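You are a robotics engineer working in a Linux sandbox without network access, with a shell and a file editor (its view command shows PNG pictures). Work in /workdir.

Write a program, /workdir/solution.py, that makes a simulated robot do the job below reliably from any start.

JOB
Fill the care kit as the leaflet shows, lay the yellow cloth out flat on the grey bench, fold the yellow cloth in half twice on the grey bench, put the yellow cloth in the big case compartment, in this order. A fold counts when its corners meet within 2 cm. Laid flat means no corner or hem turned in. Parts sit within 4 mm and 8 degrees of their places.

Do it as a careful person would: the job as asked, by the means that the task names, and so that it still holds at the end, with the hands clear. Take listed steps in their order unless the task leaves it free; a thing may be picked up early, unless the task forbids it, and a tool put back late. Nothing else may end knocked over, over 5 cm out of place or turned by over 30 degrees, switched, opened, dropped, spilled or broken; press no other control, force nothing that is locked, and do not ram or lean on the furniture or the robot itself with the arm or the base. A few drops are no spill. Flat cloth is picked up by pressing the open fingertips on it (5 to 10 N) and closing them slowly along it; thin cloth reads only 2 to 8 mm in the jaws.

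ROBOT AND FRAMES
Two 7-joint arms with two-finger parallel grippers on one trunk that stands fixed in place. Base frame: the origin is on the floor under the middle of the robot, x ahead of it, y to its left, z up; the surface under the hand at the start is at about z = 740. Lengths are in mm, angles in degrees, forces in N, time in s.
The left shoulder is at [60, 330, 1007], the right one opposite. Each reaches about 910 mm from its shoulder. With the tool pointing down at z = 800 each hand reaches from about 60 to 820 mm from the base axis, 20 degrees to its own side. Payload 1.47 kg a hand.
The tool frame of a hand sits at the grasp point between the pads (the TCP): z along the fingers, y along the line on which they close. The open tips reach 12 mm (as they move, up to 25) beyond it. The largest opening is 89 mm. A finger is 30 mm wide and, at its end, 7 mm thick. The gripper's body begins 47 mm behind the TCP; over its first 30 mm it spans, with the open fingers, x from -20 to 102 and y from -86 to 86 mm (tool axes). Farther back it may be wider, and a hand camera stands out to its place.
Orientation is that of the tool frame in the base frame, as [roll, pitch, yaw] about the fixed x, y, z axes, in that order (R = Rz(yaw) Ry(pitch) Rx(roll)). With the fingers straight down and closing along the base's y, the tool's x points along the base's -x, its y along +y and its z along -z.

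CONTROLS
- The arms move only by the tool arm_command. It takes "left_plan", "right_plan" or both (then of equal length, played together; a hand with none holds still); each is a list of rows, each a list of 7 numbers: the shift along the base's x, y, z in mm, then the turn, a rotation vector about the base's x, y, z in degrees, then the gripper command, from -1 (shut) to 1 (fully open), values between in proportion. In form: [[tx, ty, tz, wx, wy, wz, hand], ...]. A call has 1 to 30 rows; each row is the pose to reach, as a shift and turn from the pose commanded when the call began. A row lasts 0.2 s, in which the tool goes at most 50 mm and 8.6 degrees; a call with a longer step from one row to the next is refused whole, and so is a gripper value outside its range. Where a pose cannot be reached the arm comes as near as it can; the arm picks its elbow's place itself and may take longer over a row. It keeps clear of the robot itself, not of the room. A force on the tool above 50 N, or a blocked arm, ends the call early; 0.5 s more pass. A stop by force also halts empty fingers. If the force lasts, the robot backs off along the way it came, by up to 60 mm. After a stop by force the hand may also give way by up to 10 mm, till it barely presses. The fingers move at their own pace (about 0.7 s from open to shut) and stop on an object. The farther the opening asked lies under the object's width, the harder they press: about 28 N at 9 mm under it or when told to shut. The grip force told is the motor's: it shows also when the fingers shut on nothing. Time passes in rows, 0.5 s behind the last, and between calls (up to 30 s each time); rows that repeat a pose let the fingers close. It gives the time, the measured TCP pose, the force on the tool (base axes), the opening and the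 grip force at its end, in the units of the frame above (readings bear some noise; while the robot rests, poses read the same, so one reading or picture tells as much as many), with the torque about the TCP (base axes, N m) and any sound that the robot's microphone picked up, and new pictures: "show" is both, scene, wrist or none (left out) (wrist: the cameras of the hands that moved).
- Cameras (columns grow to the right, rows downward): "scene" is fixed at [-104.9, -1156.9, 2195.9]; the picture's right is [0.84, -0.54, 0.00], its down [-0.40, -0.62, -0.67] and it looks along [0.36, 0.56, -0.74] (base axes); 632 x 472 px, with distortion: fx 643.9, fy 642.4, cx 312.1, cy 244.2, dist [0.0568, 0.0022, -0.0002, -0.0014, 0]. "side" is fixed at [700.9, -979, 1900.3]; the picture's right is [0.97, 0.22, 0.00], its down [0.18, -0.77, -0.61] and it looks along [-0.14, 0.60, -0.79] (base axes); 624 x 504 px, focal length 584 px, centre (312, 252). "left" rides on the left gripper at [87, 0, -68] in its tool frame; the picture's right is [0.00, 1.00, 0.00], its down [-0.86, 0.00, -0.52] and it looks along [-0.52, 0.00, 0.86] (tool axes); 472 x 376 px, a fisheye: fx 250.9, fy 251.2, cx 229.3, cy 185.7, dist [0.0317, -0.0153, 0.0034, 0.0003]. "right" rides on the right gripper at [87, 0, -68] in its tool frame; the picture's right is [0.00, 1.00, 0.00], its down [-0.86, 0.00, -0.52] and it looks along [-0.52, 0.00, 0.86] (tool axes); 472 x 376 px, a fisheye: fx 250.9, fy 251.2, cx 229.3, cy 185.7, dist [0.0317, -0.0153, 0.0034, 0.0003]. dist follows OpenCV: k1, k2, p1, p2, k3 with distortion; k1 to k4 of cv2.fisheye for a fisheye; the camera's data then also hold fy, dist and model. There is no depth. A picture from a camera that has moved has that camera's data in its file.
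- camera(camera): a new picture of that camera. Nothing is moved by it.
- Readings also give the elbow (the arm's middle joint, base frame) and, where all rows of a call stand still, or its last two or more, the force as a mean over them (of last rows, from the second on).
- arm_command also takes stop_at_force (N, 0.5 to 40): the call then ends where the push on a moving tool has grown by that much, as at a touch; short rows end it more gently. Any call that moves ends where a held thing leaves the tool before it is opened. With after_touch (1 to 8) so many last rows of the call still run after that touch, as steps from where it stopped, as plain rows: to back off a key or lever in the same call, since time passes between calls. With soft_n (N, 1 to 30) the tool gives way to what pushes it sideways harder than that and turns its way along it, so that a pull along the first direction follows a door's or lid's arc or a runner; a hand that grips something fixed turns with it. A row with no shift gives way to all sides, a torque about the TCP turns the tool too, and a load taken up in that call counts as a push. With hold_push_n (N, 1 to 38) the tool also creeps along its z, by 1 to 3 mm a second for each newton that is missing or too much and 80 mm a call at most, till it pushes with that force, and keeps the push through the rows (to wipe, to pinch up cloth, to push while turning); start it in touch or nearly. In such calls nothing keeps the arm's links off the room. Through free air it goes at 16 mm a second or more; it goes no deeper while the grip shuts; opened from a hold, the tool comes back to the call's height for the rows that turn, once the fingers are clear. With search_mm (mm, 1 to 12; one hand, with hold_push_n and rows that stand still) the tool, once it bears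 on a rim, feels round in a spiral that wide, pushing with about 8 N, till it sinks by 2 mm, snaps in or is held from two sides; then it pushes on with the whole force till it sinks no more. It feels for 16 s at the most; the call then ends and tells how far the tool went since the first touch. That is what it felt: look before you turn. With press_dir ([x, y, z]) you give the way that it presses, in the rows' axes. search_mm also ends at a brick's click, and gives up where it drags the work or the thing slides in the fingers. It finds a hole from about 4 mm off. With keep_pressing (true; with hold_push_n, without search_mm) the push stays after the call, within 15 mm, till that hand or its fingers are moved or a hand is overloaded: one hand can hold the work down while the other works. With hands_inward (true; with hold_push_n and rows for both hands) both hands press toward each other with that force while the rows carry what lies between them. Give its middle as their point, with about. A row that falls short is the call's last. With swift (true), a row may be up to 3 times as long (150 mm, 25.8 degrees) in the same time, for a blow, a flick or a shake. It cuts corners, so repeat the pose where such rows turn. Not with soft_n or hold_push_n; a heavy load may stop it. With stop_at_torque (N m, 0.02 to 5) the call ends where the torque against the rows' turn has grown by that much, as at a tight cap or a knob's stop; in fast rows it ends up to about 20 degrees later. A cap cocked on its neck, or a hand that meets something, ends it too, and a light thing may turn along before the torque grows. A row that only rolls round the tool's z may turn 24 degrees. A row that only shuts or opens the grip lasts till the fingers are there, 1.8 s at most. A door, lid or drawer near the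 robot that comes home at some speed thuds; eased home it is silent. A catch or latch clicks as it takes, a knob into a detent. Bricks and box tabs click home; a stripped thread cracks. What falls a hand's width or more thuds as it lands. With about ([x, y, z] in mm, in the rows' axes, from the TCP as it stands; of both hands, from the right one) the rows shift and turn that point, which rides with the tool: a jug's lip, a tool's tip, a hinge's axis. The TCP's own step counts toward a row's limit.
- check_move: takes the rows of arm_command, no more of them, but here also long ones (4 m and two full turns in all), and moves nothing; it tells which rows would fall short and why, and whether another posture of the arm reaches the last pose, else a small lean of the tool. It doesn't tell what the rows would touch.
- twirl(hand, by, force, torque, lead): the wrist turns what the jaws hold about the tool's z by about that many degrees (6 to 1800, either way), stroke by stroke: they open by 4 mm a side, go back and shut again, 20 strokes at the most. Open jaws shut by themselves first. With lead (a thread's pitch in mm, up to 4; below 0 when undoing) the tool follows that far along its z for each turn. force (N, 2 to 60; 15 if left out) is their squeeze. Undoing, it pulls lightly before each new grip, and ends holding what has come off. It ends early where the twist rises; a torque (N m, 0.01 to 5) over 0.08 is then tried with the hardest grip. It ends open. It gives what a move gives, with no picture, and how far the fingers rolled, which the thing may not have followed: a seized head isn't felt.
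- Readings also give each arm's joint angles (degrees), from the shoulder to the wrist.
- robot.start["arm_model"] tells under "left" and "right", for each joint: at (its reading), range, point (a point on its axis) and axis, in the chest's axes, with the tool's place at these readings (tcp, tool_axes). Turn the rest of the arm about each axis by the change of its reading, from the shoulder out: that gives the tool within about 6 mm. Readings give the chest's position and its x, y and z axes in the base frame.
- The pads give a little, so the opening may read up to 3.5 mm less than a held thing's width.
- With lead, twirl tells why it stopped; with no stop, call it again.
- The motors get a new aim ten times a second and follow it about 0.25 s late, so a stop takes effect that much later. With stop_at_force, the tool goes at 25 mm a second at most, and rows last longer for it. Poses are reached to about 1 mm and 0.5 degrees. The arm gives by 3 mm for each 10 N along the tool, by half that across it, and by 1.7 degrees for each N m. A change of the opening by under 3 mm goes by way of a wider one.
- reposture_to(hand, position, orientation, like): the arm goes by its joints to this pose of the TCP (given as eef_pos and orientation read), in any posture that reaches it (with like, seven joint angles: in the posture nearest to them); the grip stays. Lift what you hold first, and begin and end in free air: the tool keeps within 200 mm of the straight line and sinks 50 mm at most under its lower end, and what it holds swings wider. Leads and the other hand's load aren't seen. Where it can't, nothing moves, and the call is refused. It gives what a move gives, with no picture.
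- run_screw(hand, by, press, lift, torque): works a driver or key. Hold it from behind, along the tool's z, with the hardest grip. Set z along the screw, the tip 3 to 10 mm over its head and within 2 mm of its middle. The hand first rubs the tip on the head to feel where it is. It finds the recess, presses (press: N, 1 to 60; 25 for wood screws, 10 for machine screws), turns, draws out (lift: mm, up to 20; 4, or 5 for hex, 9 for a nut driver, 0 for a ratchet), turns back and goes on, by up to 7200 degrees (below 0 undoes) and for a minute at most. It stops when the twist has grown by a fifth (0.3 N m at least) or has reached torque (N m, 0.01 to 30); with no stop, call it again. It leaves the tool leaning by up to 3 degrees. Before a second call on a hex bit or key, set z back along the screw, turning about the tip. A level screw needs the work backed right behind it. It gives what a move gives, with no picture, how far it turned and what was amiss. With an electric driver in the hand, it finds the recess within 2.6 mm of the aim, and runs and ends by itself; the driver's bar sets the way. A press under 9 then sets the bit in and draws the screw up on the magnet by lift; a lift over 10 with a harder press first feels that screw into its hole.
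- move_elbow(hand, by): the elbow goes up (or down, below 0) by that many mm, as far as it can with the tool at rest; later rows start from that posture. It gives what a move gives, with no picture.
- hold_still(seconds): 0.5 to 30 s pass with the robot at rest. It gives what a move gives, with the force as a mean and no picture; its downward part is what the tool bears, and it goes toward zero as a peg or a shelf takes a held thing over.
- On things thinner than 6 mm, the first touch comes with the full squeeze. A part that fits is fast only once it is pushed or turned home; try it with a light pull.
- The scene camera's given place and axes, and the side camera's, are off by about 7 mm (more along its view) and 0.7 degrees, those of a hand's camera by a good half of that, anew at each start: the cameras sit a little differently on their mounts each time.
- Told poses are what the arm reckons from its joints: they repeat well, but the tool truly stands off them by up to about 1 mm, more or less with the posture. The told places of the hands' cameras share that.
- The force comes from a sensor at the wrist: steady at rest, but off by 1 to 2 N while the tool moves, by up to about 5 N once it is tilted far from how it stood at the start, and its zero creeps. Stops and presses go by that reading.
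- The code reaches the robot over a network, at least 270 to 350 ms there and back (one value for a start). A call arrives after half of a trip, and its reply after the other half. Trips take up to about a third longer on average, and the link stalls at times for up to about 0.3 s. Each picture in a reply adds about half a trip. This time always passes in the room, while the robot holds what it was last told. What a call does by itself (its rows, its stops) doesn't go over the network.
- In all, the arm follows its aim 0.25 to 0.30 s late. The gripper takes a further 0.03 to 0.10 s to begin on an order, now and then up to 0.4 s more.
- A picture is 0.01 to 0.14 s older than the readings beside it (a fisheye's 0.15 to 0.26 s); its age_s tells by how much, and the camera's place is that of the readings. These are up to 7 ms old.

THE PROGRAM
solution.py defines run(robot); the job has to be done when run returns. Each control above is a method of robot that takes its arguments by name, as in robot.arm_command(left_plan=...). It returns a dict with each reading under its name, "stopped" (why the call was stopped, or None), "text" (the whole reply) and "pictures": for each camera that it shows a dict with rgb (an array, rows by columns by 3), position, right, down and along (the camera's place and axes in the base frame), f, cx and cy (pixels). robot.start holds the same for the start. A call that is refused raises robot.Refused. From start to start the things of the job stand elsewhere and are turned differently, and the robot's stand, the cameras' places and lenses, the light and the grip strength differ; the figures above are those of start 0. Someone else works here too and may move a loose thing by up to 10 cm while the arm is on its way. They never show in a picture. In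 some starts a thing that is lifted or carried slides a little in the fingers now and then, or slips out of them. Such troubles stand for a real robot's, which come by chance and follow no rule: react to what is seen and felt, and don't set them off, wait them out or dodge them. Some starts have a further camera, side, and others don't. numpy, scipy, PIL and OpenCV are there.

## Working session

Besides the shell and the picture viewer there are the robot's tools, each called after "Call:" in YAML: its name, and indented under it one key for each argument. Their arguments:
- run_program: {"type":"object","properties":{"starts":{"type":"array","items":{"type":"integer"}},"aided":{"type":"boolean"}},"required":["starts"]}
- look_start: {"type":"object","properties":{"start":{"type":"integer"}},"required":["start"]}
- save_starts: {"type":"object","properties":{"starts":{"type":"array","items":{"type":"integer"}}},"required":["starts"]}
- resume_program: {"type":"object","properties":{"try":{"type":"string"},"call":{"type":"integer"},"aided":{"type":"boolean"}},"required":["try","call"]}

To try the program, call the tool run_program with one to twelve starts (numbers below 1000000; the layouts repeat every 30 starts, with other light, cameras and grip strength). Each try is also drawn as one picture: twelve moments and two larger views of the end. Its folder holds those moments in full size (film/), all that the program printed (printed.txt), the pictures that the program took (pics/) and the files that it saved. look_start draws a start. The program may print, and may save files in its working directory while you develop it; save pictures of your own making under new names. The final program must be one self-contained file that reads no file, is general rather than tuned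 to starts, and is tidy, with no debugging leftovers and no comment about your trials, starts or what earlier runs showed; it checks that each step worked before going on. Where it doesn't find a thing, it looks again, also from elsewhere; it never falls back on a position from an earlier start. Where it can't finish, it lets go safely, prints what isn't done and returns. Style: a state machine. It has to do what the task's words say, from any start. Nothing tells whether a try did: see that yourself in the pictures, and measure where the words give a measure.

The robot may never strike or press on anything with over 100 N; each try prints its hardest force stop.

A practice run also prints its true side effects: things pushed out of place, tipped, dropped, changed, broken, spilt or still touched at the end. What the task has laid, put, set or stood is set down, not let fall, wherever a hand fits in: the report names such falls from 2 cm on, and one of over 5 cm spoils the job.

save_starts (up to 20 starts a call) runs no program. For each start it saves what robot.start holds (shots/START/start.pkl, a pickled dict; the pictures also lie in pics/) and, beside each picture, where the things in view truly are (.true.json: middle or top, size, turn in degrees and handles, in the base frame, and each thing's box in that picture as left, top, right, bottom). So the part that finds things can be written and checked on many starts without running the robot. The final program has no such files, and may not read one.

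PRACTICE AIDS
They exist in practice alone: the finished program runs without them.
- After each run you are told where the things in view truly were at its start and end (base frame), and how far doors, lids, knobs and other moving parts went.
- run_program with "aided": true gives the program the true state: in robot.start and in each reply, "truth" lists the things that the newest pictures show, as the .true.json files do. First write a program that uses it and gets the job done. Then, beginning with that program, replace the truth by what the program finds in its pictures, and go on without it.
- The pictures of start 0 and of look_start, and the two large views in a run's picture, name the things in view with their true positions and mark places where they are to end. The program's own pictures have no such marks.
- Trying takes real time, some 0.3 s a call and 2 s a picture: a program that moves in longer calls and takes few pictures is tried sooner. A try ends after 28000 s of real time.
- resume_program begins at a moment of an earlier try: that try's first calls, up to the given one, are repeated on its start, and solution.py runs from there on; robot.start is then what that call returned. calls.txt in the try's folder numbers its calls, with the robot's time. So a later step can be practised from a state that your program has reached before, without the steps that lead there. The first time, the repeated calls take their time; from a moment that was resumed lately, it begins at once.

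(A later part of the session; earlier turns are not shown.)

```bash
cd /workdir; cat src/i_cloth.py
```

```text
# ------------------------------------------------------ ways of handling cloth

SIDE_OF = {"left": 1, "right": -1}
AHEAD, LEFTWARD = vec(1, 0), vec(0, 1)
PINCH = 40.0


def behind_tips(tips, opening=0.0):
    """The tool's pose that brings the fingertips to a pose."""
    return tips @ Pose([0, 0, -tip_reach(opening)])


def overhead(x, y):
    return eye((x, y - 45, BENCH_Z), 270, 430, 20)


def abreast(middle, half, across, yaws, lean=(0.0, 0.0)):
    """The poses of two shut hands whose fingertips lie to both sides of a middle, on a line with that bearing."""
    return {hand: behind_tips(Pose(vec(middle) + vec(toward(across), 0) * half * side, down(yaws[hand], lean)))
            for hand, side in SIDE_OF.items()}


def wheeled(poses, middle, yaws):
    """The way on which two shut hands come abreast round a new middle and to these yaws, keeping their distance."""
    left, right = (poses[hand]([0, 0, tip_reach(0)]) for hand in HANDS)
    before = {hand: yaw_and_lean(poses[hand].axes)[0] for hand in HANDS}
    across = bearing(left - right)
    return [abreast((left + right) / 2 * (1 - f) + f * vec(middle), norm(left - right) / 2, across + f * wrap(90 - across),
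                    {hand: before[hand] + f * wrap(yaws[hand] - before[hand]) for hand in HANDS}) for f in np.linspace(0, 1, 5)]


def legs(way):
    return {hand: [poses[hand] for poses in way] for hand in way[0]}


class ClothWorker(KitStates):
    """The ways of seeing, pressing, pinching and carrying the cloth that its states share."""

    def __init__(self, robot):
        super().__init__(robot)
        self.cloth = self.rooms = self.front = self.brink = self.zone = self.plan = self.goal = self.open_end = None
        self.folds, self.covers, self.tried = 0, [], []
        self.random = np.random.default_rng(0)

    def outline(self, view, z):
        on_bench = lambda place: self.front - 80 < place[0] < self.front + 850 and self.brink - 1350 < place[1] < self.brink + 80
        view.hide(self.leaflet(Leaflet.CORNERS))
        self.hide_parts(view)
        return Outline(view, z, on_bench)

    def see_cloth(self, place, z):
        """Measures the cloth from two places over it; None if it is not near that place."""
        self.arms.asked["left"], cloth = FULLY_OPEN, None
        for _ in range(3):
            y = place[1]
            x = next((x for x in np.arange(max(place[0] + 60, 450), 430, -20) if self.reaches("left", overhead(x, y))), 450)
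            poses = sorted([overhead(x, y), overhead(x - 150, y)], key=lambda pose: norm(pose.place - self.arms.place("left")))
            outlines = [self.outline(view, z) for view in self.look("left", poses)]
            if len(outlines) < 2 or not all(outline.area for outline in outlines):
                break
            cloth = Cloth(*outlines)
            if norm(cloth.middle - place) < (90 if cloth.whole else 15):
                break
            place = cloth.middle
        return cloth

    def reaches(self, hand, pose):
        return 22 < self.arms.model[hand].twist(*pose) < 338 and self.rooms[hand].reaches(pose)

    def fits(self, hand, tips, opening):
        """Whether a hand can come down with its fingertips to that pose."""
        room, pose = self.rooms[hand], behind_tips(tips, opening)
        clear = room.snug.clearance(pose(hand_points(opening)[1])).min() > 8
        return clear and self.reaches(hand, pose) and self.reaches(hand, pose.raised(80))

    def ways_onto(self, hand, place, direction, opening, turns=(0, 180, -12, 12, 168, 192)):
        """The fingertip poses, the best first, in which a hand can stand astride a line through that place."""
        spots = [Pose(vec(place, BENCH_Z), down(bearing(direction) + more)) for more in turns]
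        return [spot for spot in spots if self.fits(hand, spot, opening)]

    def way_in(self, spots, opening):
        """How two hands come over their spots: they turn their wrists while they are far apart."""
        x, y, _ = np.mean([spot.place for spot in spots.values()], 0)
        wide = {hand: Pose([min(x, 520), y + 175 * SIDE_OF[hand], BENCH_Z + 170], spots[hand].axes) for hand in HANDS}
        return wide, {hand: behind_tips(spots[hand], opening).raised(80) for hand in HANDS}

    def fit_together(self, spots, opening):
        wide, over = self.way_in(spots, opening)
        way = [[Pose(wide[hand].place * (1 - f) + over[hand].place * f, over[hand].axes) for hand in HANDS] for f in (0.5, 0.75, 1)]
        return (all(self.reaches(hand, wide[hand]) for hand in HANDS) and
                all(gap_between(left, opening, right, opening) > 12 for left, right in way))

    def can_go(self, way):
        """Whether two shut hands can go a way together without meeting or winding a wrist right round."""
        for hand, poses in legs(way).items():
            twists = [self.arms.model[hand].twist(*pose) for pose in poses]
            if abs(np.diff(twists)).max() > 180 or not all(self.reaches(hand, pose) for pose in poses):
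                return False
        return all(gap_between(poses["left"], 0, poses["right"], 0) > 8 for poses in way)

    def come_down(self, spots, opening, check=False):
        """Sets the fingertips of one hand or both just over their spots. With check, it first makes sure
        from close by that the cloth lies as it was seen."""
        arms = self.arms
        for hand in spots:
            arms.asked[hand] = opening
        if len(spots) == 2:
            wide, over = self.way_in(spots, opening)
            arms.go(**{hand: [(wide[hand].place, None), wide[hand], over[hand]] for hand in HANDS})
        else:
            for hand, spot in spots.items():
                self.travel(hand, behind_tips(spot, opening).raised(80))
        if check:
            view = self.view("left")
            view.hide(arms.pose("right")(np.vstack(hand_points(opening))))
            if self.cloth.strays_from(self.outline(view, self.cloth.z)) > 5:
                raise Trouble("the cloth is no longer where it was seen")
        arms.go(**{hand: [behind_tips(spot, opening).raised(25)] for hand, spot in spots.items()})
        arms.go(**{hand: [behind_tips(spot, opening).raised(3)] for hand, spot in spots.items()}, step=11)

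    def press(self, hands, force, opening, shifts=None, spin=0.0, pace=6.0):
        """Presses the fingertips on the cloth, and meanwhile brings them to an opening, shifts and spins them."""
        arms, plans = self.arms, {}
        shifts = shifts or {hand: np.zeros(2) for hand in hands}
        count = int(np.clip(max(max(norm(shifts[hand]) / pace, abs(opening - arms.asked[hand]) / 8) for hand in hands) + abs(spin) / 7, 2, 25))
        for hand in hands:
            first, plans[hand + "_plan"] = arms.asked[hand], []
            for f in np.clip(np.arange(-3, count + 2) / count, 0, 1):
                arms.asked[hand] = first + f * (opening - first)
                plans[hand + "_plan"].append([*map(float, vec(f * shifts[hand], 0, 0, 0, f * spin)), arms.grip_value(hand)])
        arms.call("arm_command", hold_push_n=force, **plans)

    def lift(self, hands, by):
        self.arms.move(**{hand: [self.arms.pose(hand).raised(by)] for hand in hands}, step=12)

    def holds_cloth(self, hand):
        return self.arms.asked[hand] == 0 and self.arms.opening(hand) > 0.9

    def pinch(self, spots, force, check=False):
        """Picks the cloth up at these spots."""
        self.come_down(spots, PINCH, check)
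        self.press(spots, force, 0)
        self.lift(spots, 22)
        empty = [hand for hand in spots if not self.holds_cloth(hand)]
        if empty:
            self.tried += [spots[hand].place[:2] for hand in empty]
            self.arms.go(**{hand: [self.arms.pose(hand).raised(-14)] for hand in spots}, step=12)
            self.unpinch(list(spots))
            raise Trouble(f"the {empty[0]} hand did not get hold of the cloth")

    def unpinch(self, hands, shift=(0.0, 0.0)):
        """Opens the fingers on the bench, which spreads what they held."""
        self.press(hands, 4, 50, {hand: vec(shift) for hand in hands})
        self.lift(hands, 40)

    def slide(self, place, yaw, opening, shift, spin):
        """Pushes the folded cloth along under the left hand's fingertips."""
        self.come_down({"left": Pose(vec(place, self.cloth.z - 3), down(yaw))}, opening, check=True)
        self.press(["left"], 4, opening, {"left": shift}, spin, pace=15)
        self.lift(["left"], 45)

    def lead(self, *stations, **options):
        """Takes the left hand's shut fingertips through stations: a place and a lean toward the right."""
        self.arms.go(left=[behind_tips(Pose(station[:3], down(180, -LEFTWARD * station[3]))) for station in stations], **options)

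    def scoop(self, x):
        """Takes the end of the cloth that hangs over the bench's left edge between the fingers; returns the
        fingertips' station."""
        arms, tool = self.arms, down(180, -LEFTWARD * 55)
        upward = tool[:, 1] * np.sign(tool[2, 1])

        def lower_tip_at(out, up, opening=80.0):
            return behind_tips(Pose(vec(x, self.brink + out, BENCH_Z + up) + upward * opening / 2, tool), opening)

        arms.asked["left"] = 80.0
        arms.go(left=[lower_tip_at(75, 90), lower_tip_at(75, -20)])
        arms.go(left=[lower_tip_at(60, -43), lower_tip_at(16, -43)], step=14)
        arms.go(left=[lower_tip_at(4, -43), lower_tip_at(4, 0)], step=5, stop_at_force=8)
        rows, place = [], arms.place("left")
        for arms.asked["left"] in (70, 60, 50, 40, 30, 20, 10, 0, 0, 0, 0):
            rows.append([*map(float, lower_tip_at(4, 0, arms.asked["left"]).place - place), 0, 0, 0, arms.grip_value("left")])
        arms.call("arm_command", left_plan=rows)
        if not self.holds_cloth("left"):
            raise Trouble("the fingers did not close on the cloth's end")
        return vec(arms.pose("left")([0, 0, tip_reach(0)]), 55)

    def rest_right_hand(self, y=40):
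        place = self.arms.place("right")
        rest = vec(400, self.board.place[1] + y, 1000)
        if norm(place - rest) > 10:
            self.arms.go(right=[(vec(place[0], place[1] - 60, max(place[2], BENCH_Z + 150)), None), (rest, None)])


# ----------------------------------------------------------- states: the cloth

class ClothStates(ClothWorker):
    """Each state does one step and returns the next state; judge_cloth checks what came of it."""

    def measure_bench(self):
        """Learns from the case how the left camera sits, finds the bench's front and left edges,
        and chooses where the cloth is to be laid out."""
        self.arms.asked["left"] = FULLY_OPEN
        self.arms.go(right=[(self.arms.place("right") * [1, 1, 0] + 1000 * UP, None), (vec(330, self.case.place[1] - 310, 1000), None)])
        self.rooms = {hand: self.room(hand) for hand in HANDS}
        sights = [eye(self.case([0, y, 0]), yaw, height, slant) for y, yaw, height, slant in
                  ((20, 270, 230, 45), (60, 230, 300, 40), (60, 255, 200, 52), (110, 250, 280, 50), (150, 225, 220, 55))]
        views = self.look("left", [sight for sight in sights if self.reaches("left", sight)][:3])
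        for view in views:
            self.hide_parts(view)
        if not views or fit_to_edges(Case(), self.case, views, near(self.case, 0.5, 0.05), (10, 5, 3, 2), remount=True)[1] < 0.5:
            raise Trouble("the left camera does not see the case")
        place = vec(420, self.case.place[1] + 690)
        for _ in range(3):
            view, = self.look("left", [overhead(*place)])
            to_front, to_brink = bench_end(view, place + [30, -50], -AHEAD), bench_end(view, place - [0, 100], LEFTWARD)
            if to_front and to_brink and 200 < to_brink < 280:
                self.front, self.brink = place[0] + 30 - to_front, place[1] - 100 + to_brink
                self.zone = self.choose_zone()
                return self.find_cloth
            place[1] += to_brink - 240 if to_brink else 150
        raise Trouble("the bench's edges are not in sight")

    def choose_zone(self):
        """The place for the middle of the laid cloth: beside the board, with its corners in reach of both hands."""
        for y, x in product(self.board.place[1] + [420, 400, 380], np.arange(min(self.front + 246, 526), self.front + 165, -8)):
            if self.fits("right", Pose([x + 154, y - 145, BENCH_Z], down(135)), 50):
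                break
        return vec(x, y)

    def find_cloth(self):
        for y in (self.zone[1] + 130, self.brink - 150, self.zone[1] - 200, self.zone[1] - 450):
            self.rest_right_hand(min(40, y - self.board.place[1] - 330))
            self.cloth = self.see_cloth(vec(520, y), BENCH_Z + 2)
            if self.cloth:
                self.goal = self.cloth.middle
                return self.judge_cloth if self.folds else self.choose_step
        raise Trouble("the cloth is not in sight")

    def judge_cloth(self):
        """Looks at the cloth where the last step should have left it."""
        self.rest_right_hand()
        self.cloth = self.see_cloth(self.goal, BENCH_Z + (2, 4, 7)[self.folds])
        return self.choose_step if self.cloth else self.find_cloth

    def choose_step(self):
        """Goes on if the cloth's outline shows that the steps so far have worked, else back to laying it out."""
        cloth = self.cloth
        unseen = 25 * (cloth.points[:, 1].max() > self.brink - 5)
        if self.folds == 2 and cloth.measures(SIDE / 2, SIDE / 2, unseen):
            return self.turn_packet
        if self.folds and cloth.measures(SIDE, SIDE / 2, unseen):
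            self.folds = 1
            return self.slide_strip
        self.folds = 0
        if cloth.lies_flat():
            return self.fold_once
        self.covers.append(cloth.cover)
        gains = len(self.covers) < 3 or cloth.cover > self.covers[-3] + 0.02 or (len(self.covers) < 5 and cloth.cover > 0.93)
        if cloth.is_spread() and gains:
            return self.smooth_cloth
        return self.choose_corners

    def choose_corners(self):
        """Picks the two tips that are most like the ends of one hem, and a way to get both in hand."""
        doubt = {tip: self.random.uniform(0.9, 1) * 0.7 ** sum(norm(place - tip.place[:2]) < 60 for place in self.tried)
                 for tip in self.cloth.tips}
        hems = sorted(((worth * doubt[a] * doubt[b], a, b, behind) for worth, a, b, behind in self.cloth.hems()), key=lambda hem: -hem[0])
        plans = [(0.004, None, self.gather_cloth)]
        for worth, left, right, behind in hems[:4]:
            plans.append((worth, self.plan_pair({"left": (left, int(not behind)), "right": (right, int(behind))}), self.lay_out))
            fetch = (self.plan_fetch(right, self.zone - [max(left.place[0] - 680, 0), 130]) or self.plan_fetch(left, self.zone + [40, 130]))
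            plans.append((worth * (0.6 if self.cloth.cover < 0.65 else 0.2), fetch, self.fetch_corner))
        _, self.plan, state = max(plans[:1] + [plan for plan in plans if plan[1]], key=lambda plan: plan[0])
        return state

    def plan_pair(self, ends):
        """Where both hands can pinch the ends of a hem, the way on which they then come abreast, their yaws there,
        and the direction along x in which they lead the cloth."""
        for pair in product(*(self.ways_onto(hand, *tip.pinch_place(hem), PINCH) for hand, (tip, hem) in ends.items())):
            spots = dict(zip(HANDS, pair))
            yaws = {hand: yaw_and_lean(spots[hand].axes)[0] - bearing(tip.sides[hem]) - 90 * SIDE_OF[hand] for hand, (tip, hem) in ends.items()}
            way = wheeled({hand: behind_tips(spots[hand]).raised(70) for hand in HANDS}, vec(430, self.zone[1], BENCH_Z + 110), yaws)
            if self.fit_together(spots, PINCH) and self.can_go(way):
                return spots, way, yaws, 1 if ends["right"][1] else -1
        return None

    def plan_fetch(self, tip, aim):
        """Where the left hand can pinch a tip, and the shift that brings that to an aim."""
        shift = vec(max(aim[0], self.front + 50), aim[1]) - tip.place[:2]
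        ways = [way for hem in np.argsort(tip.runs) for way in self.ways_onto("left", *tip.pinch_place(hem), PINCH)]
        return (ways[0], unit(shift) * min(norm(shift), 330), tip.outward) if ways and norm(shift) > 60 else None

    def gather_cloth(self):
        """With no corners to take, has some outer part of the cloth drawn out."""
        for direction in map(toward, self.random.uniform(0, 360, 20)):
            place = self.cloth.points[np.argmax(self.cloth.points @ direction)]
            self.plan = self.plan_fetch(Tip(place, -np.array([direction] * 2), np.zeros(1), 0, 0), self.zone + 150 * direction)
            if self.plan:
                return self.fetch_corner
        raise Trouble("no part of the cloth can be taken")

    def fetch_corner(self):
        """Draws a corner along the bench with the left hand, to where it can be taken for laying out."""
        spot, shift, outward = self.plan
        self.pinch({"left": spot}, 7)
        self.arms.go(left=[(vec(spot.place[:2] + shift, BENCH_Z + z), None) for z in (35, 29)], step=25)
        self.unpinch(["left"], 15 * outward)
        self.goal, self.covers, self.tried = self.cloth.middle + shift / 2, [], []
        return self.judge_cloth

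    def lay_out(self):
        """Takes two corners, pulls the hem between them straight, lets the cloth hang below it and draws it out
        over the bench, with the same side up as before. The hands land going backward, which lays the hem outward."""
        arms, (spots, way, yaws, lead), (x, y) = self.arms, self.plan, self.zone
        self.tried += [spot.place[:2] for spot in spots.values()]
        self.pinch(spots, 7)
        arms.go(**legs(way), step=30, wait=1)
        arms.move(**legs([abreast(vec(430, y + 30, BENCH_Z + 110), 200, 90, yaws)]), step=5, stop_at_force=1.5)
        half = (arms.place("left")[1] - arms.place("right")[1]) / 2 - 3
        y, end = y + max(half - 140, 0), x + 109 * lead
        BACK, LEAN = self.variant()
        stations = [abreast(vec(end - lead * back, y, BENCH_Z + up), half, 90, yaws, -AHEAD * lead * lean)
                    for back, up, lean in ((320, 315, 35 * (lead < 0)), (310, 285, 35 * (lead < 0)), (255, 240, 35 * (lead < 0)), (0, 32, 0),
                                           (BACK * 0.3, 14, LEAN / 2), (BACK, 4, LEAN))]
        arms.go(**legs([abreast(vec(400, y, BENCH_Z + 330), half, 90, yaws), stations[0]]), step=35, wait=3)
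        self.peek(0)
        arms.go(**legs(stations[1:4]), step=28, wait=1)
        self.peek(1)
        arms.go(**legs(stations[4:]), step=7)
        self.peek(2)
        self.unpinch(HANDS, (35 + BACK) * lead * AHEAD)
        self.peek(3)
        self.goal, self.covers = vec(x, y), []
        self.tried = [arms.place(hand)[:2] for hand in HANDS]
        return self.judge_cloth

    def smooth_cloth(self):
        """Strokes the two corners that lie most too close together out to where a flat cloth has them."""
        corners = self.cloth.outermost()
        middle = corners.mean(0)
        first = bearing(sum(toward(bearing(corner - middle) - 90 * k) for k, corner in enumerate(corners)))
        first += np.clip(wrap(45 - first, 90), -3, 3)
        outwards = np.array([toward(first + 90 * k) for k in range(4)])
        aims = middle + np.clip(self.zone - middle, -10, 10) + outwards * (SIDE + 6) / np.sqrt(2)
        lacks = {(a, b): (norm(aims[a] - aims[b]) - norm(corners[a] - corners[b])) * self.random.uniform(0.7, 1)
                 for a, b in permutations(range(4), 2) if unit(corners[a] - corners[b])[1] > 0.4}
        for pair in sorted(lacks, key=lacks.get, reverse=True):
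            ways = [self.ways_onto(hand, corners[k] - 25 * outwards[k], -outwards[k], 24, (0, 180, -25, 25)) for hand, k in zip(HANDS, pair)]
            for spots in (dict(zip(HANDS, both)) for both in product(*ways)):
                if self.fit_together(spots, 50):
                    self.come_down(spots, 24)
                    self.press(HANDS, 3, 50, {hand: aims[k] - corners[k] for hand, k in zip(HANDS, pair)})
                    self.lift(HANDS, 40)
                    self.goal = middle
                    return self.judge_cloth
        return self.choose_corners

    def fold_x(self):
        return max(self.front + 98, 350)

    def fold_once(self):
        """Lifts the cloth by its middle line, so that its halves hang together, and lays them down."""
        arms, (middle, across, length, _) = self.arms, self.cloth.frame(LEFTWARD)
        yaws = {"left": 270, "right": 90}
        spots = {hand: Pose(vec(middle + side * across * (length / 2 - 18), BENCH_Z), down(yaws[hand] + bearing(across) - 90))
                 for hand, side in SIDE_OF.items()}
        if not all(self.fits(hand, spots[hand], PINCH) for hand in HANDS):
            return self.choose_corners
        self.pinch(spots, 5, check=True)
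        x, y, top = self.fold_x() + 75, self.zone[1], BENCH_Z + 137
        arms.go(**{hand: [(vec(arms.place(hand)[:2], top + 45), None)] for hand in HANDS}, step=25)
        arms.go(**legs(wheeled({hand: arms.pose(hand) for hand in HANDS}, vec(x - 177, y, top + 20), yaws)), step=30, wait=3)
        stations = ((-177, top + 8, 0), (-162, top - 12, 0), (-50, BENCH_Z + 25, 20), (0, BENCH_Z + 5.5, 25))
        arms.go(**legs([abreast((x + ahead, y, z), length / 2 - 18, 90, yaws, -AHEAD * lean) for ahead, z, lean in stations]), step=18, wait=1)
        arms.set_fingers({hand: 16 for hand in HANDS})
        arms.go(**{hand: [arms.pose(hand) @ Pose([0, 0, -40])] for hand in HANDS}, step=12)
        self.goal, self.folds = vec(x - 75, y), 1
        return self.judge_cloth

    def slide_strip(self):
        """Slides the once folded cloth till one end hangs over the bench's left edge."""
        middle, along, length, _ = self.cloth.frame(self.cloth.long_way(LEFTWARD))
        end, aim, askew = middle + along * (SIDE - length / 2), vec(self.fold_x(), self.brink + 30), wrap(90 - bearing(along))
        if (abs(aim - end) < [15, 8]).all() and abs(askew) < 4:
            return self.fold_again
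        self.slide(end - 52 * along, 270 - askew, 80, aim - 52 * LEFTWARD - end + 52 * along, askew)
        self.goal = aim - [0, SIDE / 2]
        return self.judge_cloth

    def fold_again(self):
        """Takes the overhanging end and brings it over, in an arc, on to the other end."""
        arms, (middle, along, length, _) = self.arms, self.cloth.frame(LEFTWARD)
        end, other_end = middle + along * (SIDE - length / 2), middle - along * length / 2
        ASIDE = self.variant2()
        first = self.scoop(end[0] - along[0] * (end[1] - self.brink) - ASIDE)
        last = vec(other_end + along * (end[1] - self.brink + 26) - [ASIDE + 6, 0], BENCH_Z + 12, -38)
        arc = np.radians(np.linspace(15, 180, 12))
        stations = first + np.outer((1 - np.cos(arc)) / 2, last - first) + np.outer(np.sin(arc), [0, 0, 115, 0])
        stations[:, 3] = np.interp(arc, [0, np.pi], [first[3], last[3]])
        self.lead(*stations[:6], step=22)
        self.lead(*stations[6:], step=15, wait=1)
        arms.set_fingers({"left": 10})
        arms.go(left=[(arms.place("left") + away, None) for away in ([0, -35, 8], [0, -45, 60])], step=10)
        self.goal, self.folds, self.open_end = other_end + along * SIDE / 4, 2, -along
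        return self.judge_cloth

    def turn_packet(self):
        """Turns the twice folded cloth on the bench till the end with its four hems hangs over the edge."""
        middle, self.open_end, length, _ = self.cloth.frame(self.open_end)
        middle = middle + self.open_end * (SIDE / 2 - length) / 2
        aim, spin = vec(self.fold_x(), self.brink + 34 - SIDE / 4), wrap(-bearing(self.open_end)) + 90
        if (abs(aim - middle) < [15, 8]).all() and abs(spin) < 5:
            return self.carry_packet
        self.slide(middle, 270 - spin, 70, aim - middle, spin)
        self.goal, self.open_end = aim, LEFTWARD
        return self.judge_cloth

    def carry_packet(self):
        """Takes the folded cloth by its hems, lets it hang into the big compartment and lays it down there."""
        arms, aside = self.arms, 18
        arms.go(right=[(vec(330, self.case.place[1] - 310, 1000), None)])
        x, y, z, lean = self.scoop(self.cloth.frame(LEFTWARD)[0][0] + aside)
        self.lead((x, y - 14, z + 60, lean), (x, y - 64, z + 160, lean), step=20, wait=2)
        stations = [vec(self.case([aside, y, z]), lean) for y, z, lean in
                    ((240, 148, 55), (0, 143, 55), (-14, 115, 55), (-2, 90, 55), (91, 18, 42), (117, -4, 32), (119, -12, 28))]
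        self.lead(*stations[:2], step=35, wait=4)
        self.lead(*stations[2:], step=12, wait=1)
        arms.set_fingers({"left": 14})
        arms.go(left=[(arms.place("left") + away, None) for away in ([0, 22, 22], [0, 35, 80])], step=10)
        return self.check_case

    def check_case(self):
        """Looks whether the cloth lies folded in the big compartment."""
        self.travel("left", PARKED["left"])
        self.arms.asked["right"] = FULLY_OPEN
        views = self.look("right", [eye(self.case([x, 63, -20]), 150, 270, 20) for x in (-50, 40)])
        self.cloth = Cloth(*(self.outline(view, BENCH_Z + 24) for view in views))
        if self.cloth.measures(SIDE / 2, SIDE / 2):
            print("The job is done.")
        return None

    def recover(self):
        """Lays down what is still held, brings the hands clear and looks anew."""
        if self.zone is None:
            return self.recover_kit()
        arms = self.arms
        if arms.place("left")[2] < BENCH_Z + 60 and arms.place("left")[1] > self.brink - 20 and arms.tool("left")[1, 2] < -0.5:
            arms.set_fingers({"left": 80})
            arms.move(left=[(arms.place("left") + away, None) for away in ([0, 0, -20], [0, 70, -20], [0, 70, 100])], step=20)
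        holding = [hand for hand in HANDS if self.holds_cloth(hand)]
        if holding:
            shift = np.clip(self.zone[0] + 110 - max(arms.place(hand)[0] for hand in holding), -200, 300)
            arms.move(**{hand: [(vec(arms.place(hand)[:2] + [shift, 0], BENCH_Z + 30), None)] for hand in holding}, step=25)
            self.unpinch(holding)
        arms.move(**{hand: [(vec(arms.place(hand)[:2], max(arms.place(hand)[2], BENCH_Z + 140)), None)] for hand in HANDS})
        return self.find_cloth

    def give_up(self, state):
        print("Not done:", state)
```

```bash
cd /workdir; cat src/h_kit.py src/g_worker.py src/z_run.py
```

```text
# ------------------------------------------------------- states: the care kit

class KitStates(Worker):
    """Each state does one step, checks it and returns the next state."""
    FREE_SPOTS = [(80, -330), (-20, -280), (180, -350), (40, 270), (-40, 270), (140, 320)]
    HANDOVER = vec(430, 0, 930)

    def get_ready(self):
        self.arms.go(left=[(PARKED["left"].place, None)])
        for hand in HANDS:
            self.arms.reposture(hand, *PARKED[hand])
        return self.find_case

    def find_case(self):
        """Finds the case, then measures it from several sides, which also tells how the camera sits."""
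        shape = Case(self.seated)
        for y in (-360, -120, -560, 100):
            views = self.look("right", [eye((470, y, 760), 90, 400, 20)])
            case, score = shape.seek(views, rectangle(150, 800, y - 350, y + 350, 765, 10), self.case)
            if score > 0.45:
                break
        else:
            raise Trouble("the case is not in sight")
        yaw = bearing(case.axes[:, 0])
        views += self.look("right", [eye(case([0, -100, 0]), yaw + side, 230 if self.in_hand else 190, 25) for side in (90, 180, 270)])
        on_rim = near(case, [50, 50, 0.05], [0.03, 0.03, 20])
        case, _ = fit_to_edges(shape, case, views, on_rim, (14, 8), remount=True)
        self.case = case
        for view in views:
            self.hide_parts(view)
        shape.open_pockets = [part for part in PARTS if part not in self.seated]
        self.case, share = fit_to_edges(shape, case, views, on_rim, (4, 2, 2), remount=True)
        if share < 0.45:
            raise Trouble("the case could not be measured")
        self.board = self.board or self.case @ Pose([72, 0, -30])
        if self.leaflet:
            self.furniture = furnished(self.board, self.case, self.leaflet)
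        return self.seat_part if self.in_hand else self.find_parts

    def hide_parts(self, view):
        for part in self.seated:
            view.hide((self.case @ part.seat())(part.rims[part.rims[:, 2] > 6 - part.half_height]))
        if self.in_hand:
            view.hide((view.hand_pose @ self.in_hand[1])(self.move.part.rims))

    def find_parts(self):
        """Looks over the board for the parts that are not seated, and farther afield for any that is missing."""
        self.arms.asked["right"] = FULLY_OPEN
        wanted, found, views = [part for part in PARTS if part not in self.seated], {}, []
        for spots in ([(128, 110), (128, -110)], [(-70, 200), (-70, -220)], [(200, 280), (200, -300)]):
            targets = [self.board(vec(spot, 8)) for spot in spots]
            sights = [eye(target, 290, 290, 30) for target in targets] + [eye(target, 70, 290, 30) for target in targets[::-1]]
            views += self.look("right", sights if self.arms.present_pose("right")[3] > 180 else sights[::-1])
            self.leaflet = self.leaflet or Leaflet().seek(views, self.board @ Pose([258, 0, -12]))[0]
            self.furniture = furnished(self.board, self.case, self.leaflet)
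            points = self.board(np.mgrid[-220:380:7, -420:380:7, -4:80:12].reshape(3, -1).T)
            points = points[self.furniture.clearance(points) > 4]
            for part in wanted:
                if part not in found:
                    pose, trust = part.seek(views, points, self.furniture)
                    if trust > 0.48:
                        found[part] = part.settled(pose, self.furniture)
                    elif self.sits_right(part, views):
                        self.seated.append(part)
            self.loose, wanted = found, [part for part in wanted if part not in self.seated]
            if len(found) == len(wanted):
                break
        return self.choose_move

    def choose_move(self):
        """Plans for the next part of the leaflet: into its pocket if that can be done in one go,
        else to a better place or stance; if no grip fits, a neighbour is moved away."""
        due = next((part for part in PARTS if part not in self.seated), None)
        if due is None:
            return self.check_kit
        if due not in self.loose:
            raise Trouble(f"the {due.name} is not in sight")
        room, pose = self.room(without=due), self.loose[due]
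        move = plan_move(due, grips_on(due), pose, turned_ways(due, self.case @ due.seat()), room, 30)
        if move:
            self.move, self.seat_in_case, self.carry_on = move, self.case.inverse() @ move.goal, self.seat_part
            return self.take_part
        distances = {part: norm(other.place - pose.place) for part, other in self.loose.items()}
        for part in sorted(distances, key=distances.get):
            move, self.carry_on = self.plan_detour(part) if distances[part] < 130 else (None, None)
            if move:
                self.move = move
                return self.take_part
        raise Trouble(f"no grip fits the {due.name}")

    def free_stances(self, part, room, stances, spots=FREE_SPOTS):
        """The part with these axes on the free spots of the bench."""
        places = [vec(self.board(vec(x - 72, y, 0))[:2], BENCH_Z) for x, y in spots]
        places = [place for place in places if room.ground.clearance(place + rectangle(-60, 60, -60, 60, 1, 6)).min() > 0]
        return [Pose(place - UP * (part.rims @ axes[2]).min(), axes) for place in places for axes in stances]

    def plan_detour(self, part):
        """A move that leaves a part upright on a free spot, or at least nearer to that, and the state that ends it."""
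        room, pose = self.room(without=part), self.loose[part]
        upright = turn(np.outer(range(0, 360, 15), UP))
        if part.stretch and part.tilt(pose) > 55:
            rolls, roll = ((90, -90), -45) if part.tilt(pose) < 135 else ((180,), -135)
            goals = [Pose(self.HANDOVER, turn([0, 0, yaw]) @ turn([roll, 0, 0])) for yaw in (0, -30, 30)]
            goals = [way for goal in goals for way in turned_ways(part, goal)]
            return plan_move(part, end_grips_on(part, rolls), pose, goals, room, 55), self.hand_over
        lying = [axes @ turn([0, pitch, 0]) for axes in upright[::3] for pitch in (90, -90)]
        for stances in (upright, lying)[:1 if part.stretch else 2]:
            move = plan_move(part, grips_on(part, -1 if part.tilt(pose) > 130 else 1), pose, self.free_stances(part, room, stances), room, 75)
            if move:
                return move, self.set_aside
        return None, None

    def take_part(self):
        """Checks from close by that the part is still there, grips it and lifts it."""
        arms, move, part = self.arms, self.move, self.move.part
        arms.asked["right"] = move.opening
        self.travel("right", backed_off(move.start @ move.grip, HOVER_Z))
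        view = self.view("right")
        pose, share = fit_to_edges(part, move.start, [view], part.resting_doubt(move.start))
        if share < 0.42:
            raise Trouble(f"the {part.name} is no longer where it was seen")
        grasp = pose @ move.grip
        depth = tip_reach(move.opening) - move.grip.own(part.rims)[:, 2].min()
        arms.go(right=[backed_off(grasp, HOVER_Z - 15), grasp @ Pose([0, 0, -depth - 6])], step=20)
        if self.feel_along("right", grasp, step=4) > 4:
            raise Trouble(f"the fingers met something above the {part.name}")
        self.grip_part("right", pose)
        del self.loose[part]
        arms.go(right=[arms.pose("right").raised(8) @ Pose([0, 0, -25])], step=10)
        return self.carry_on

    def grip_part(self, hand, pose):
        """Shuts the fingers on the part at that pose, which brings it to their middle."""
        part = self.move.part
        held = part.squeezed(self.arms.pose(hand).inverse() @ pose)
        self.arms.set_fingers({hand: 0})
        if not -8 < self.arms.opening(hand) - width_in(part, held.inverse()) < 3:
            raise Trouble(f"the fingers did not close on the {part.name}")
        self.in_hand = hand, held

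    def see_load(self, view):
        """Measures how the part sits in the fingers, where it may have slid or swung."""
        (hand, held), part, tool = self.in_hand, self.move.part, view.hand_pose
        fits = []
        for sag, pitch, handicap in ((0, 0, 0), (4, 0, 0.1), (8, 0, 0.15), (3, 12, 0.15), (3, -12, 0.15)):
            start = (tool @ held.moved(vec(0, 0, 0, 0, pitch, 0))).raised(-sag)
            pose, share = fit_to_edges(part, start, [view], near(start, [3, 0.3, 2], [0.5, 6, 1], tool.axes))
            fits.append((share - handicap, pose))
        share, pose = max(fits, key=lambda fit: fit[0])
        if share > 0.3:
            self.in_hand = hand, tool.inverse() @ pose

    def holding(self, pose):
        """The tool's pose that gives the part in hand this pose."""
        return pose @ self.in_hand[1].inverse()

    def seat_part(self):
        """Lines the part up over its pocket by sight, and feels it down to the pocket's floor."""
        arms, part, shape = self.arms, self.move.part, Case()
        shape.open_pockets = [other for other in PARTS if other not in self.seated]
        self.travel("right", self.holding(self.case @ self.seat_in_case).raised(30))
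        view = self.view("right")
        self.see_load(view)
        self.hide_parts(view)
        case, share = fit_to_edges(shape, self.case, [view], near(self.case, [4, 4, 0.05], [0.03, 0.03, 0.7]), (6, 3, 2))
        if share < 0.4:
            self.rise("right", 50)
            return self.find_case
        self.case = case
        home = self.holding(self.case @ self.seat_in_case)
        arms.go(right=[home.raised(22), home.raised(16)], step=10)
        self.feel_along("right", home.raised(-1.5), step=2)
        if arms.place("right")[2] > home.place[2] + 7:
            arms.call("arm_command", right_plan=[[0] * 6 + [-1]] * 3, hold_push_n=6, search_mm=4, press_dir=[0, 0, -1])
        if arms.place("right")[2] > home.place[2] + 7:
            self.rise("right", 15)
            return self.seat_part
        self.release("right")
        self.seated.append(part)
        if not self.sits_right(part, [self.view("right")]):
            return self.check_kit
        return self.choose_move

    def release(self, hand):
        part, held = self.move.part, self.in_hand[1]
        pose = self.arms.pose(hand) @ held
        self.arms.set_fingers({hand: width_in(part, held.inverse()) + 7})
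        self.in_hand = None
        self.rise(hand, 70)
        return pose

    def sits_right(self, part, views):
        seat = self.case @ part.seat()
        pose, share = fit_to_edges(part, seat, views, near(seat, 1.5, 2))
        return share > 0.38 and norm(pose.place - seat.place) < 5.5 and part.tilt(pose) < 7

    def put_down(self, hand, goal):
        """Lowers the part in hand till it stands, and lets go of it."""
        self.travel(hand, self.holding(goal).raised(30))
        if hand == "right":
            self.see_load(self.view(hand))
        self.arms.go(**{hand: [self.holding(goal).raised(8)]}, step=10)
        self.feel_along(hand, self.holding(goal).raised(-8), step=2)
        self.loose[self.move.part] = self.move.part.settled(self.release(hand), self.furniture)

    def set_aside(self):
        self.put_down("right", self.move.goal)
        return self.choose_move

    def hand_over(self):
        """Passes the brush to the left hand, which sets it down a quarter turn nearer to upright."""
        arms, part = self.arms, self.move.part
        self.travel("right", self.holding(self.move.goal))
        self.see_load(self.view("right"))
        right = arms.pose("right")
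        pose = right @ self.in_hand[1]
        length = pose.axes[:, 0] * np.sign(pose.axes[0, 0])
        fingers = max(np.vstack([pose.axes.T[1:], -pose.axes.T[1:]]), key=lambda side: side @ [0, -1, -1])
        end = pose.place - length * END_GRIP * np.sign((right.place - pose.place) @ length)
        left = Pose(end - 21 * fingers, np.c_[length, np.cross(fingers, length), fingers])
        held, room = left.inverse() @ pose, self.room("left")
        stances = [down(yaw) @ held.axes for yaw in (225, 270)]
        goals = self.free_stances(part, room, stances, [spot for spot in self.FREE_SPOTS if spot[1] > 0])
        goals = [goal for goal in goals if room.reaches(goal @ held.inverse())]
        arms.asked["left"] = width_in(part, held.inverse()) + 16
        if not goals or gap_between(left, arms.asked["left"], right, arms.opening("right")) < 1:
            raise Trouble("there is no room to pass the brush over")
        self.travel("left", left @ Pose([0, 0, -110]))
        arms.go(left=[left @ Pose([0, 0, -28])], step=20)
        if self.feel_along("left", left, step=4) > 4:
            self.back_off("left", 100)
            raise Trouble("the left hand met something at the brush")
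        self.grip_part("left", pose)
        self.move.start = goals[0]
        arms.set_fingers({"right": arms.opening("right") + 14})
        self.back_off("right", 100)
        self.travel("right", PARKED["right"])
        self.put_down("left", goals[0])
        self.travel("left", PARKED["left"])
        return self.choose_move

    def check_kit(self):
        """Looks into the case from two sides; a part that does not sit in its pocket is looked for again."""
        self.arms.asked["right"] = FULLY_OPEN
        yaw = bearing(self.case.axes[:, 0])
        views = self.look("right", [eye(self.case([0, -100, 0]), yaw + side, 220, 25) for side in (90, 180)])
        count, self.seated = len(self.seated), [part for part in self.seated if self.sits_right(part, views)]
        if len(self.seated) < count:
            return self.find_case
        return self.choose_move if count < len(PARTS) else self.measure_bench

    def recover_kit(self):
        """Puts back what is still held, brings the hands clear and looks anew."""
        arms = self.arms
        if self.in_hand and arms.opening(self.in_hand[0]) > 8:
            self.put_down(self.in_hand[0], self.move.start)
        self.in_hand = None
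        for hand in HANDS:
            if arms.place(hand)[2] < HOVER_Z - 10:
                arms.set_fingers({hand: max(self.move.opening, arms.opening(hand))})
                arms.go(**{hand: [backed_off(arms.pose(hand), HOVER_Z)]}, step=20)
        for hand in HANDS:
            if norm(arms.place(hand) - PARKED[hand].place) > 20:
                arms.move(**{hand: [arms.pose(hand).raised(max(BENCH_Z + 220 - arms.place(hand)[2], 0))]})
                arms.reposture(hand, *PARKED[hand])
        return self.find_parts if self.case else self.get_ready


# -------------------------------------------------------------------- worker

def eye(target, yaw, height, slant):
    """The tool pose from which a hand's camera sees a target from that height, slanting along the yaw."""
    axes = down(yaw, toward(yaw) * (slant - 31))
    camera = vec(target) + vec(-toward(yaw) * height * np.tan(np.radians(slant - 8)), height)
    return Pose(camera - axes @ [87, 0, -68], axes)


PARKED = {"left": Pose([400, 330, 1050], down(270)), "right": Pose([400, -400, 1050], down(90))}


class Worker:
    """What the robot knows of the bench, and the ways of looking and moving that all states share."""

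    def __init__(self, robot):
        self.arms = Arms(robot)
        self.cameras = {hand: Camera() for hand in HANDS}
        self.case = self.board = self.leaflet = None
        self.furniture = Ground()
        self.loose = {}
        self.seated = []
        self.move = self.in_hand = None

    def standing(self):
        """The parts that are not in a hand, with their poses."""
        return {**self.loose, **{part: self.case @ part.seat() for part in self.seated}}

    def room(self, hand="right", without=None):
        ground = self.furniture
        for part, pose in self.standing().items():
            if part is not without:
                ground = ground.with_points(pose(part.shell))
        return Room(ground, self.arms.model[hand])

    def view(self, hand):
        picture = self.arms.call("camera", camera=hand)["pictures"][hand]
        return View(picture, self.cameras[hand], self.arms.pose(hand), self.arms.opening(hand))

    def look(self, hand, poses):
        """Views from those of the poses that the arm reaches."""
        views, room = [], self.room(hand)
        for pose in poses:
            if room.reaches(pose):
                self.travel(hand, pose, room)
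                views.append(self.view(hand))
        return views

    def travel(self, hand, goal, room=None):
        """Goes to a pose, rising on the way as far as the hand and its load need to clear everything."""
        arms, ground = self.arms, (room or self.room(hand)).wide
        points = np.vstack(hand_points(arms.opening(hand), arms.asked[hand]))
        if self.in_hand and self.in_hand[0] == hand:
            points = np.vstack([points, self.in_hand[1](self.move.part.rims)])
        first = arms.present_pose(hand)
        change = arms.wound_pose(hand, *goal, first) - first
        count = int(max(norm(change[:3]) / 30, (abs(change[3]) + norm(change[4:])) / 7.5)) + 2
        poses = [Pose(pose[:3], down(pose[3], pose[4:])) for pose in np.linspace(first, first + change, count)]
        lack = np.array([14 - ground.clearance(pose(points)).min() for pose in poses])
        lifts = np.max(lack - 25 * np.maximum(abs(np.arange(count) - np.c_[:count]) - 1, 0), 1, initial=0)
        arms.go(**{hand: [pose.raised(lift) for pose, lift in zip(poses, lifts)][int(lifts[0] == 0):] + [goal]})

    def feel_along(self, hand, goal, force=4.0, step=2.5):
        """Goes slowly to a pose, or till the hand meets something; returns how far it then is from it."""
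        self.arms.move(**{hand: [goal]}, step=step, stop_at_force=force)
        return norm(self.arms.place(hand) - goal.place)

    def back_off(self, hand, by):
        self.arms.go(**{hand: [self.arms.pose(hand) @ Pose([0, 0, -by])]}, step=20)

    def rise(self, hand, by):
        self.arms.go(**{hand: [self.arms.pose(hand).raised(by)]}, step=20)


# ------------------------------------------------------------ the state machine

def run(robot):
    job = ClothStates(robot)
    state, visits, troubles = job.get_ready, Counter(), Counter()
    while state:
        visits[state.__name__] += 1
        if visits[state.__name__] > 40 or max(troubles.values(), default=0) >= 8:
            return job.give_up(state.__name__)
        try:
            state = state()
        except Trouble as trouble:
            print(f"{state.__name__}: {trouble}")
            troubles[str(trouble)] += 1
            state = job.recover
```

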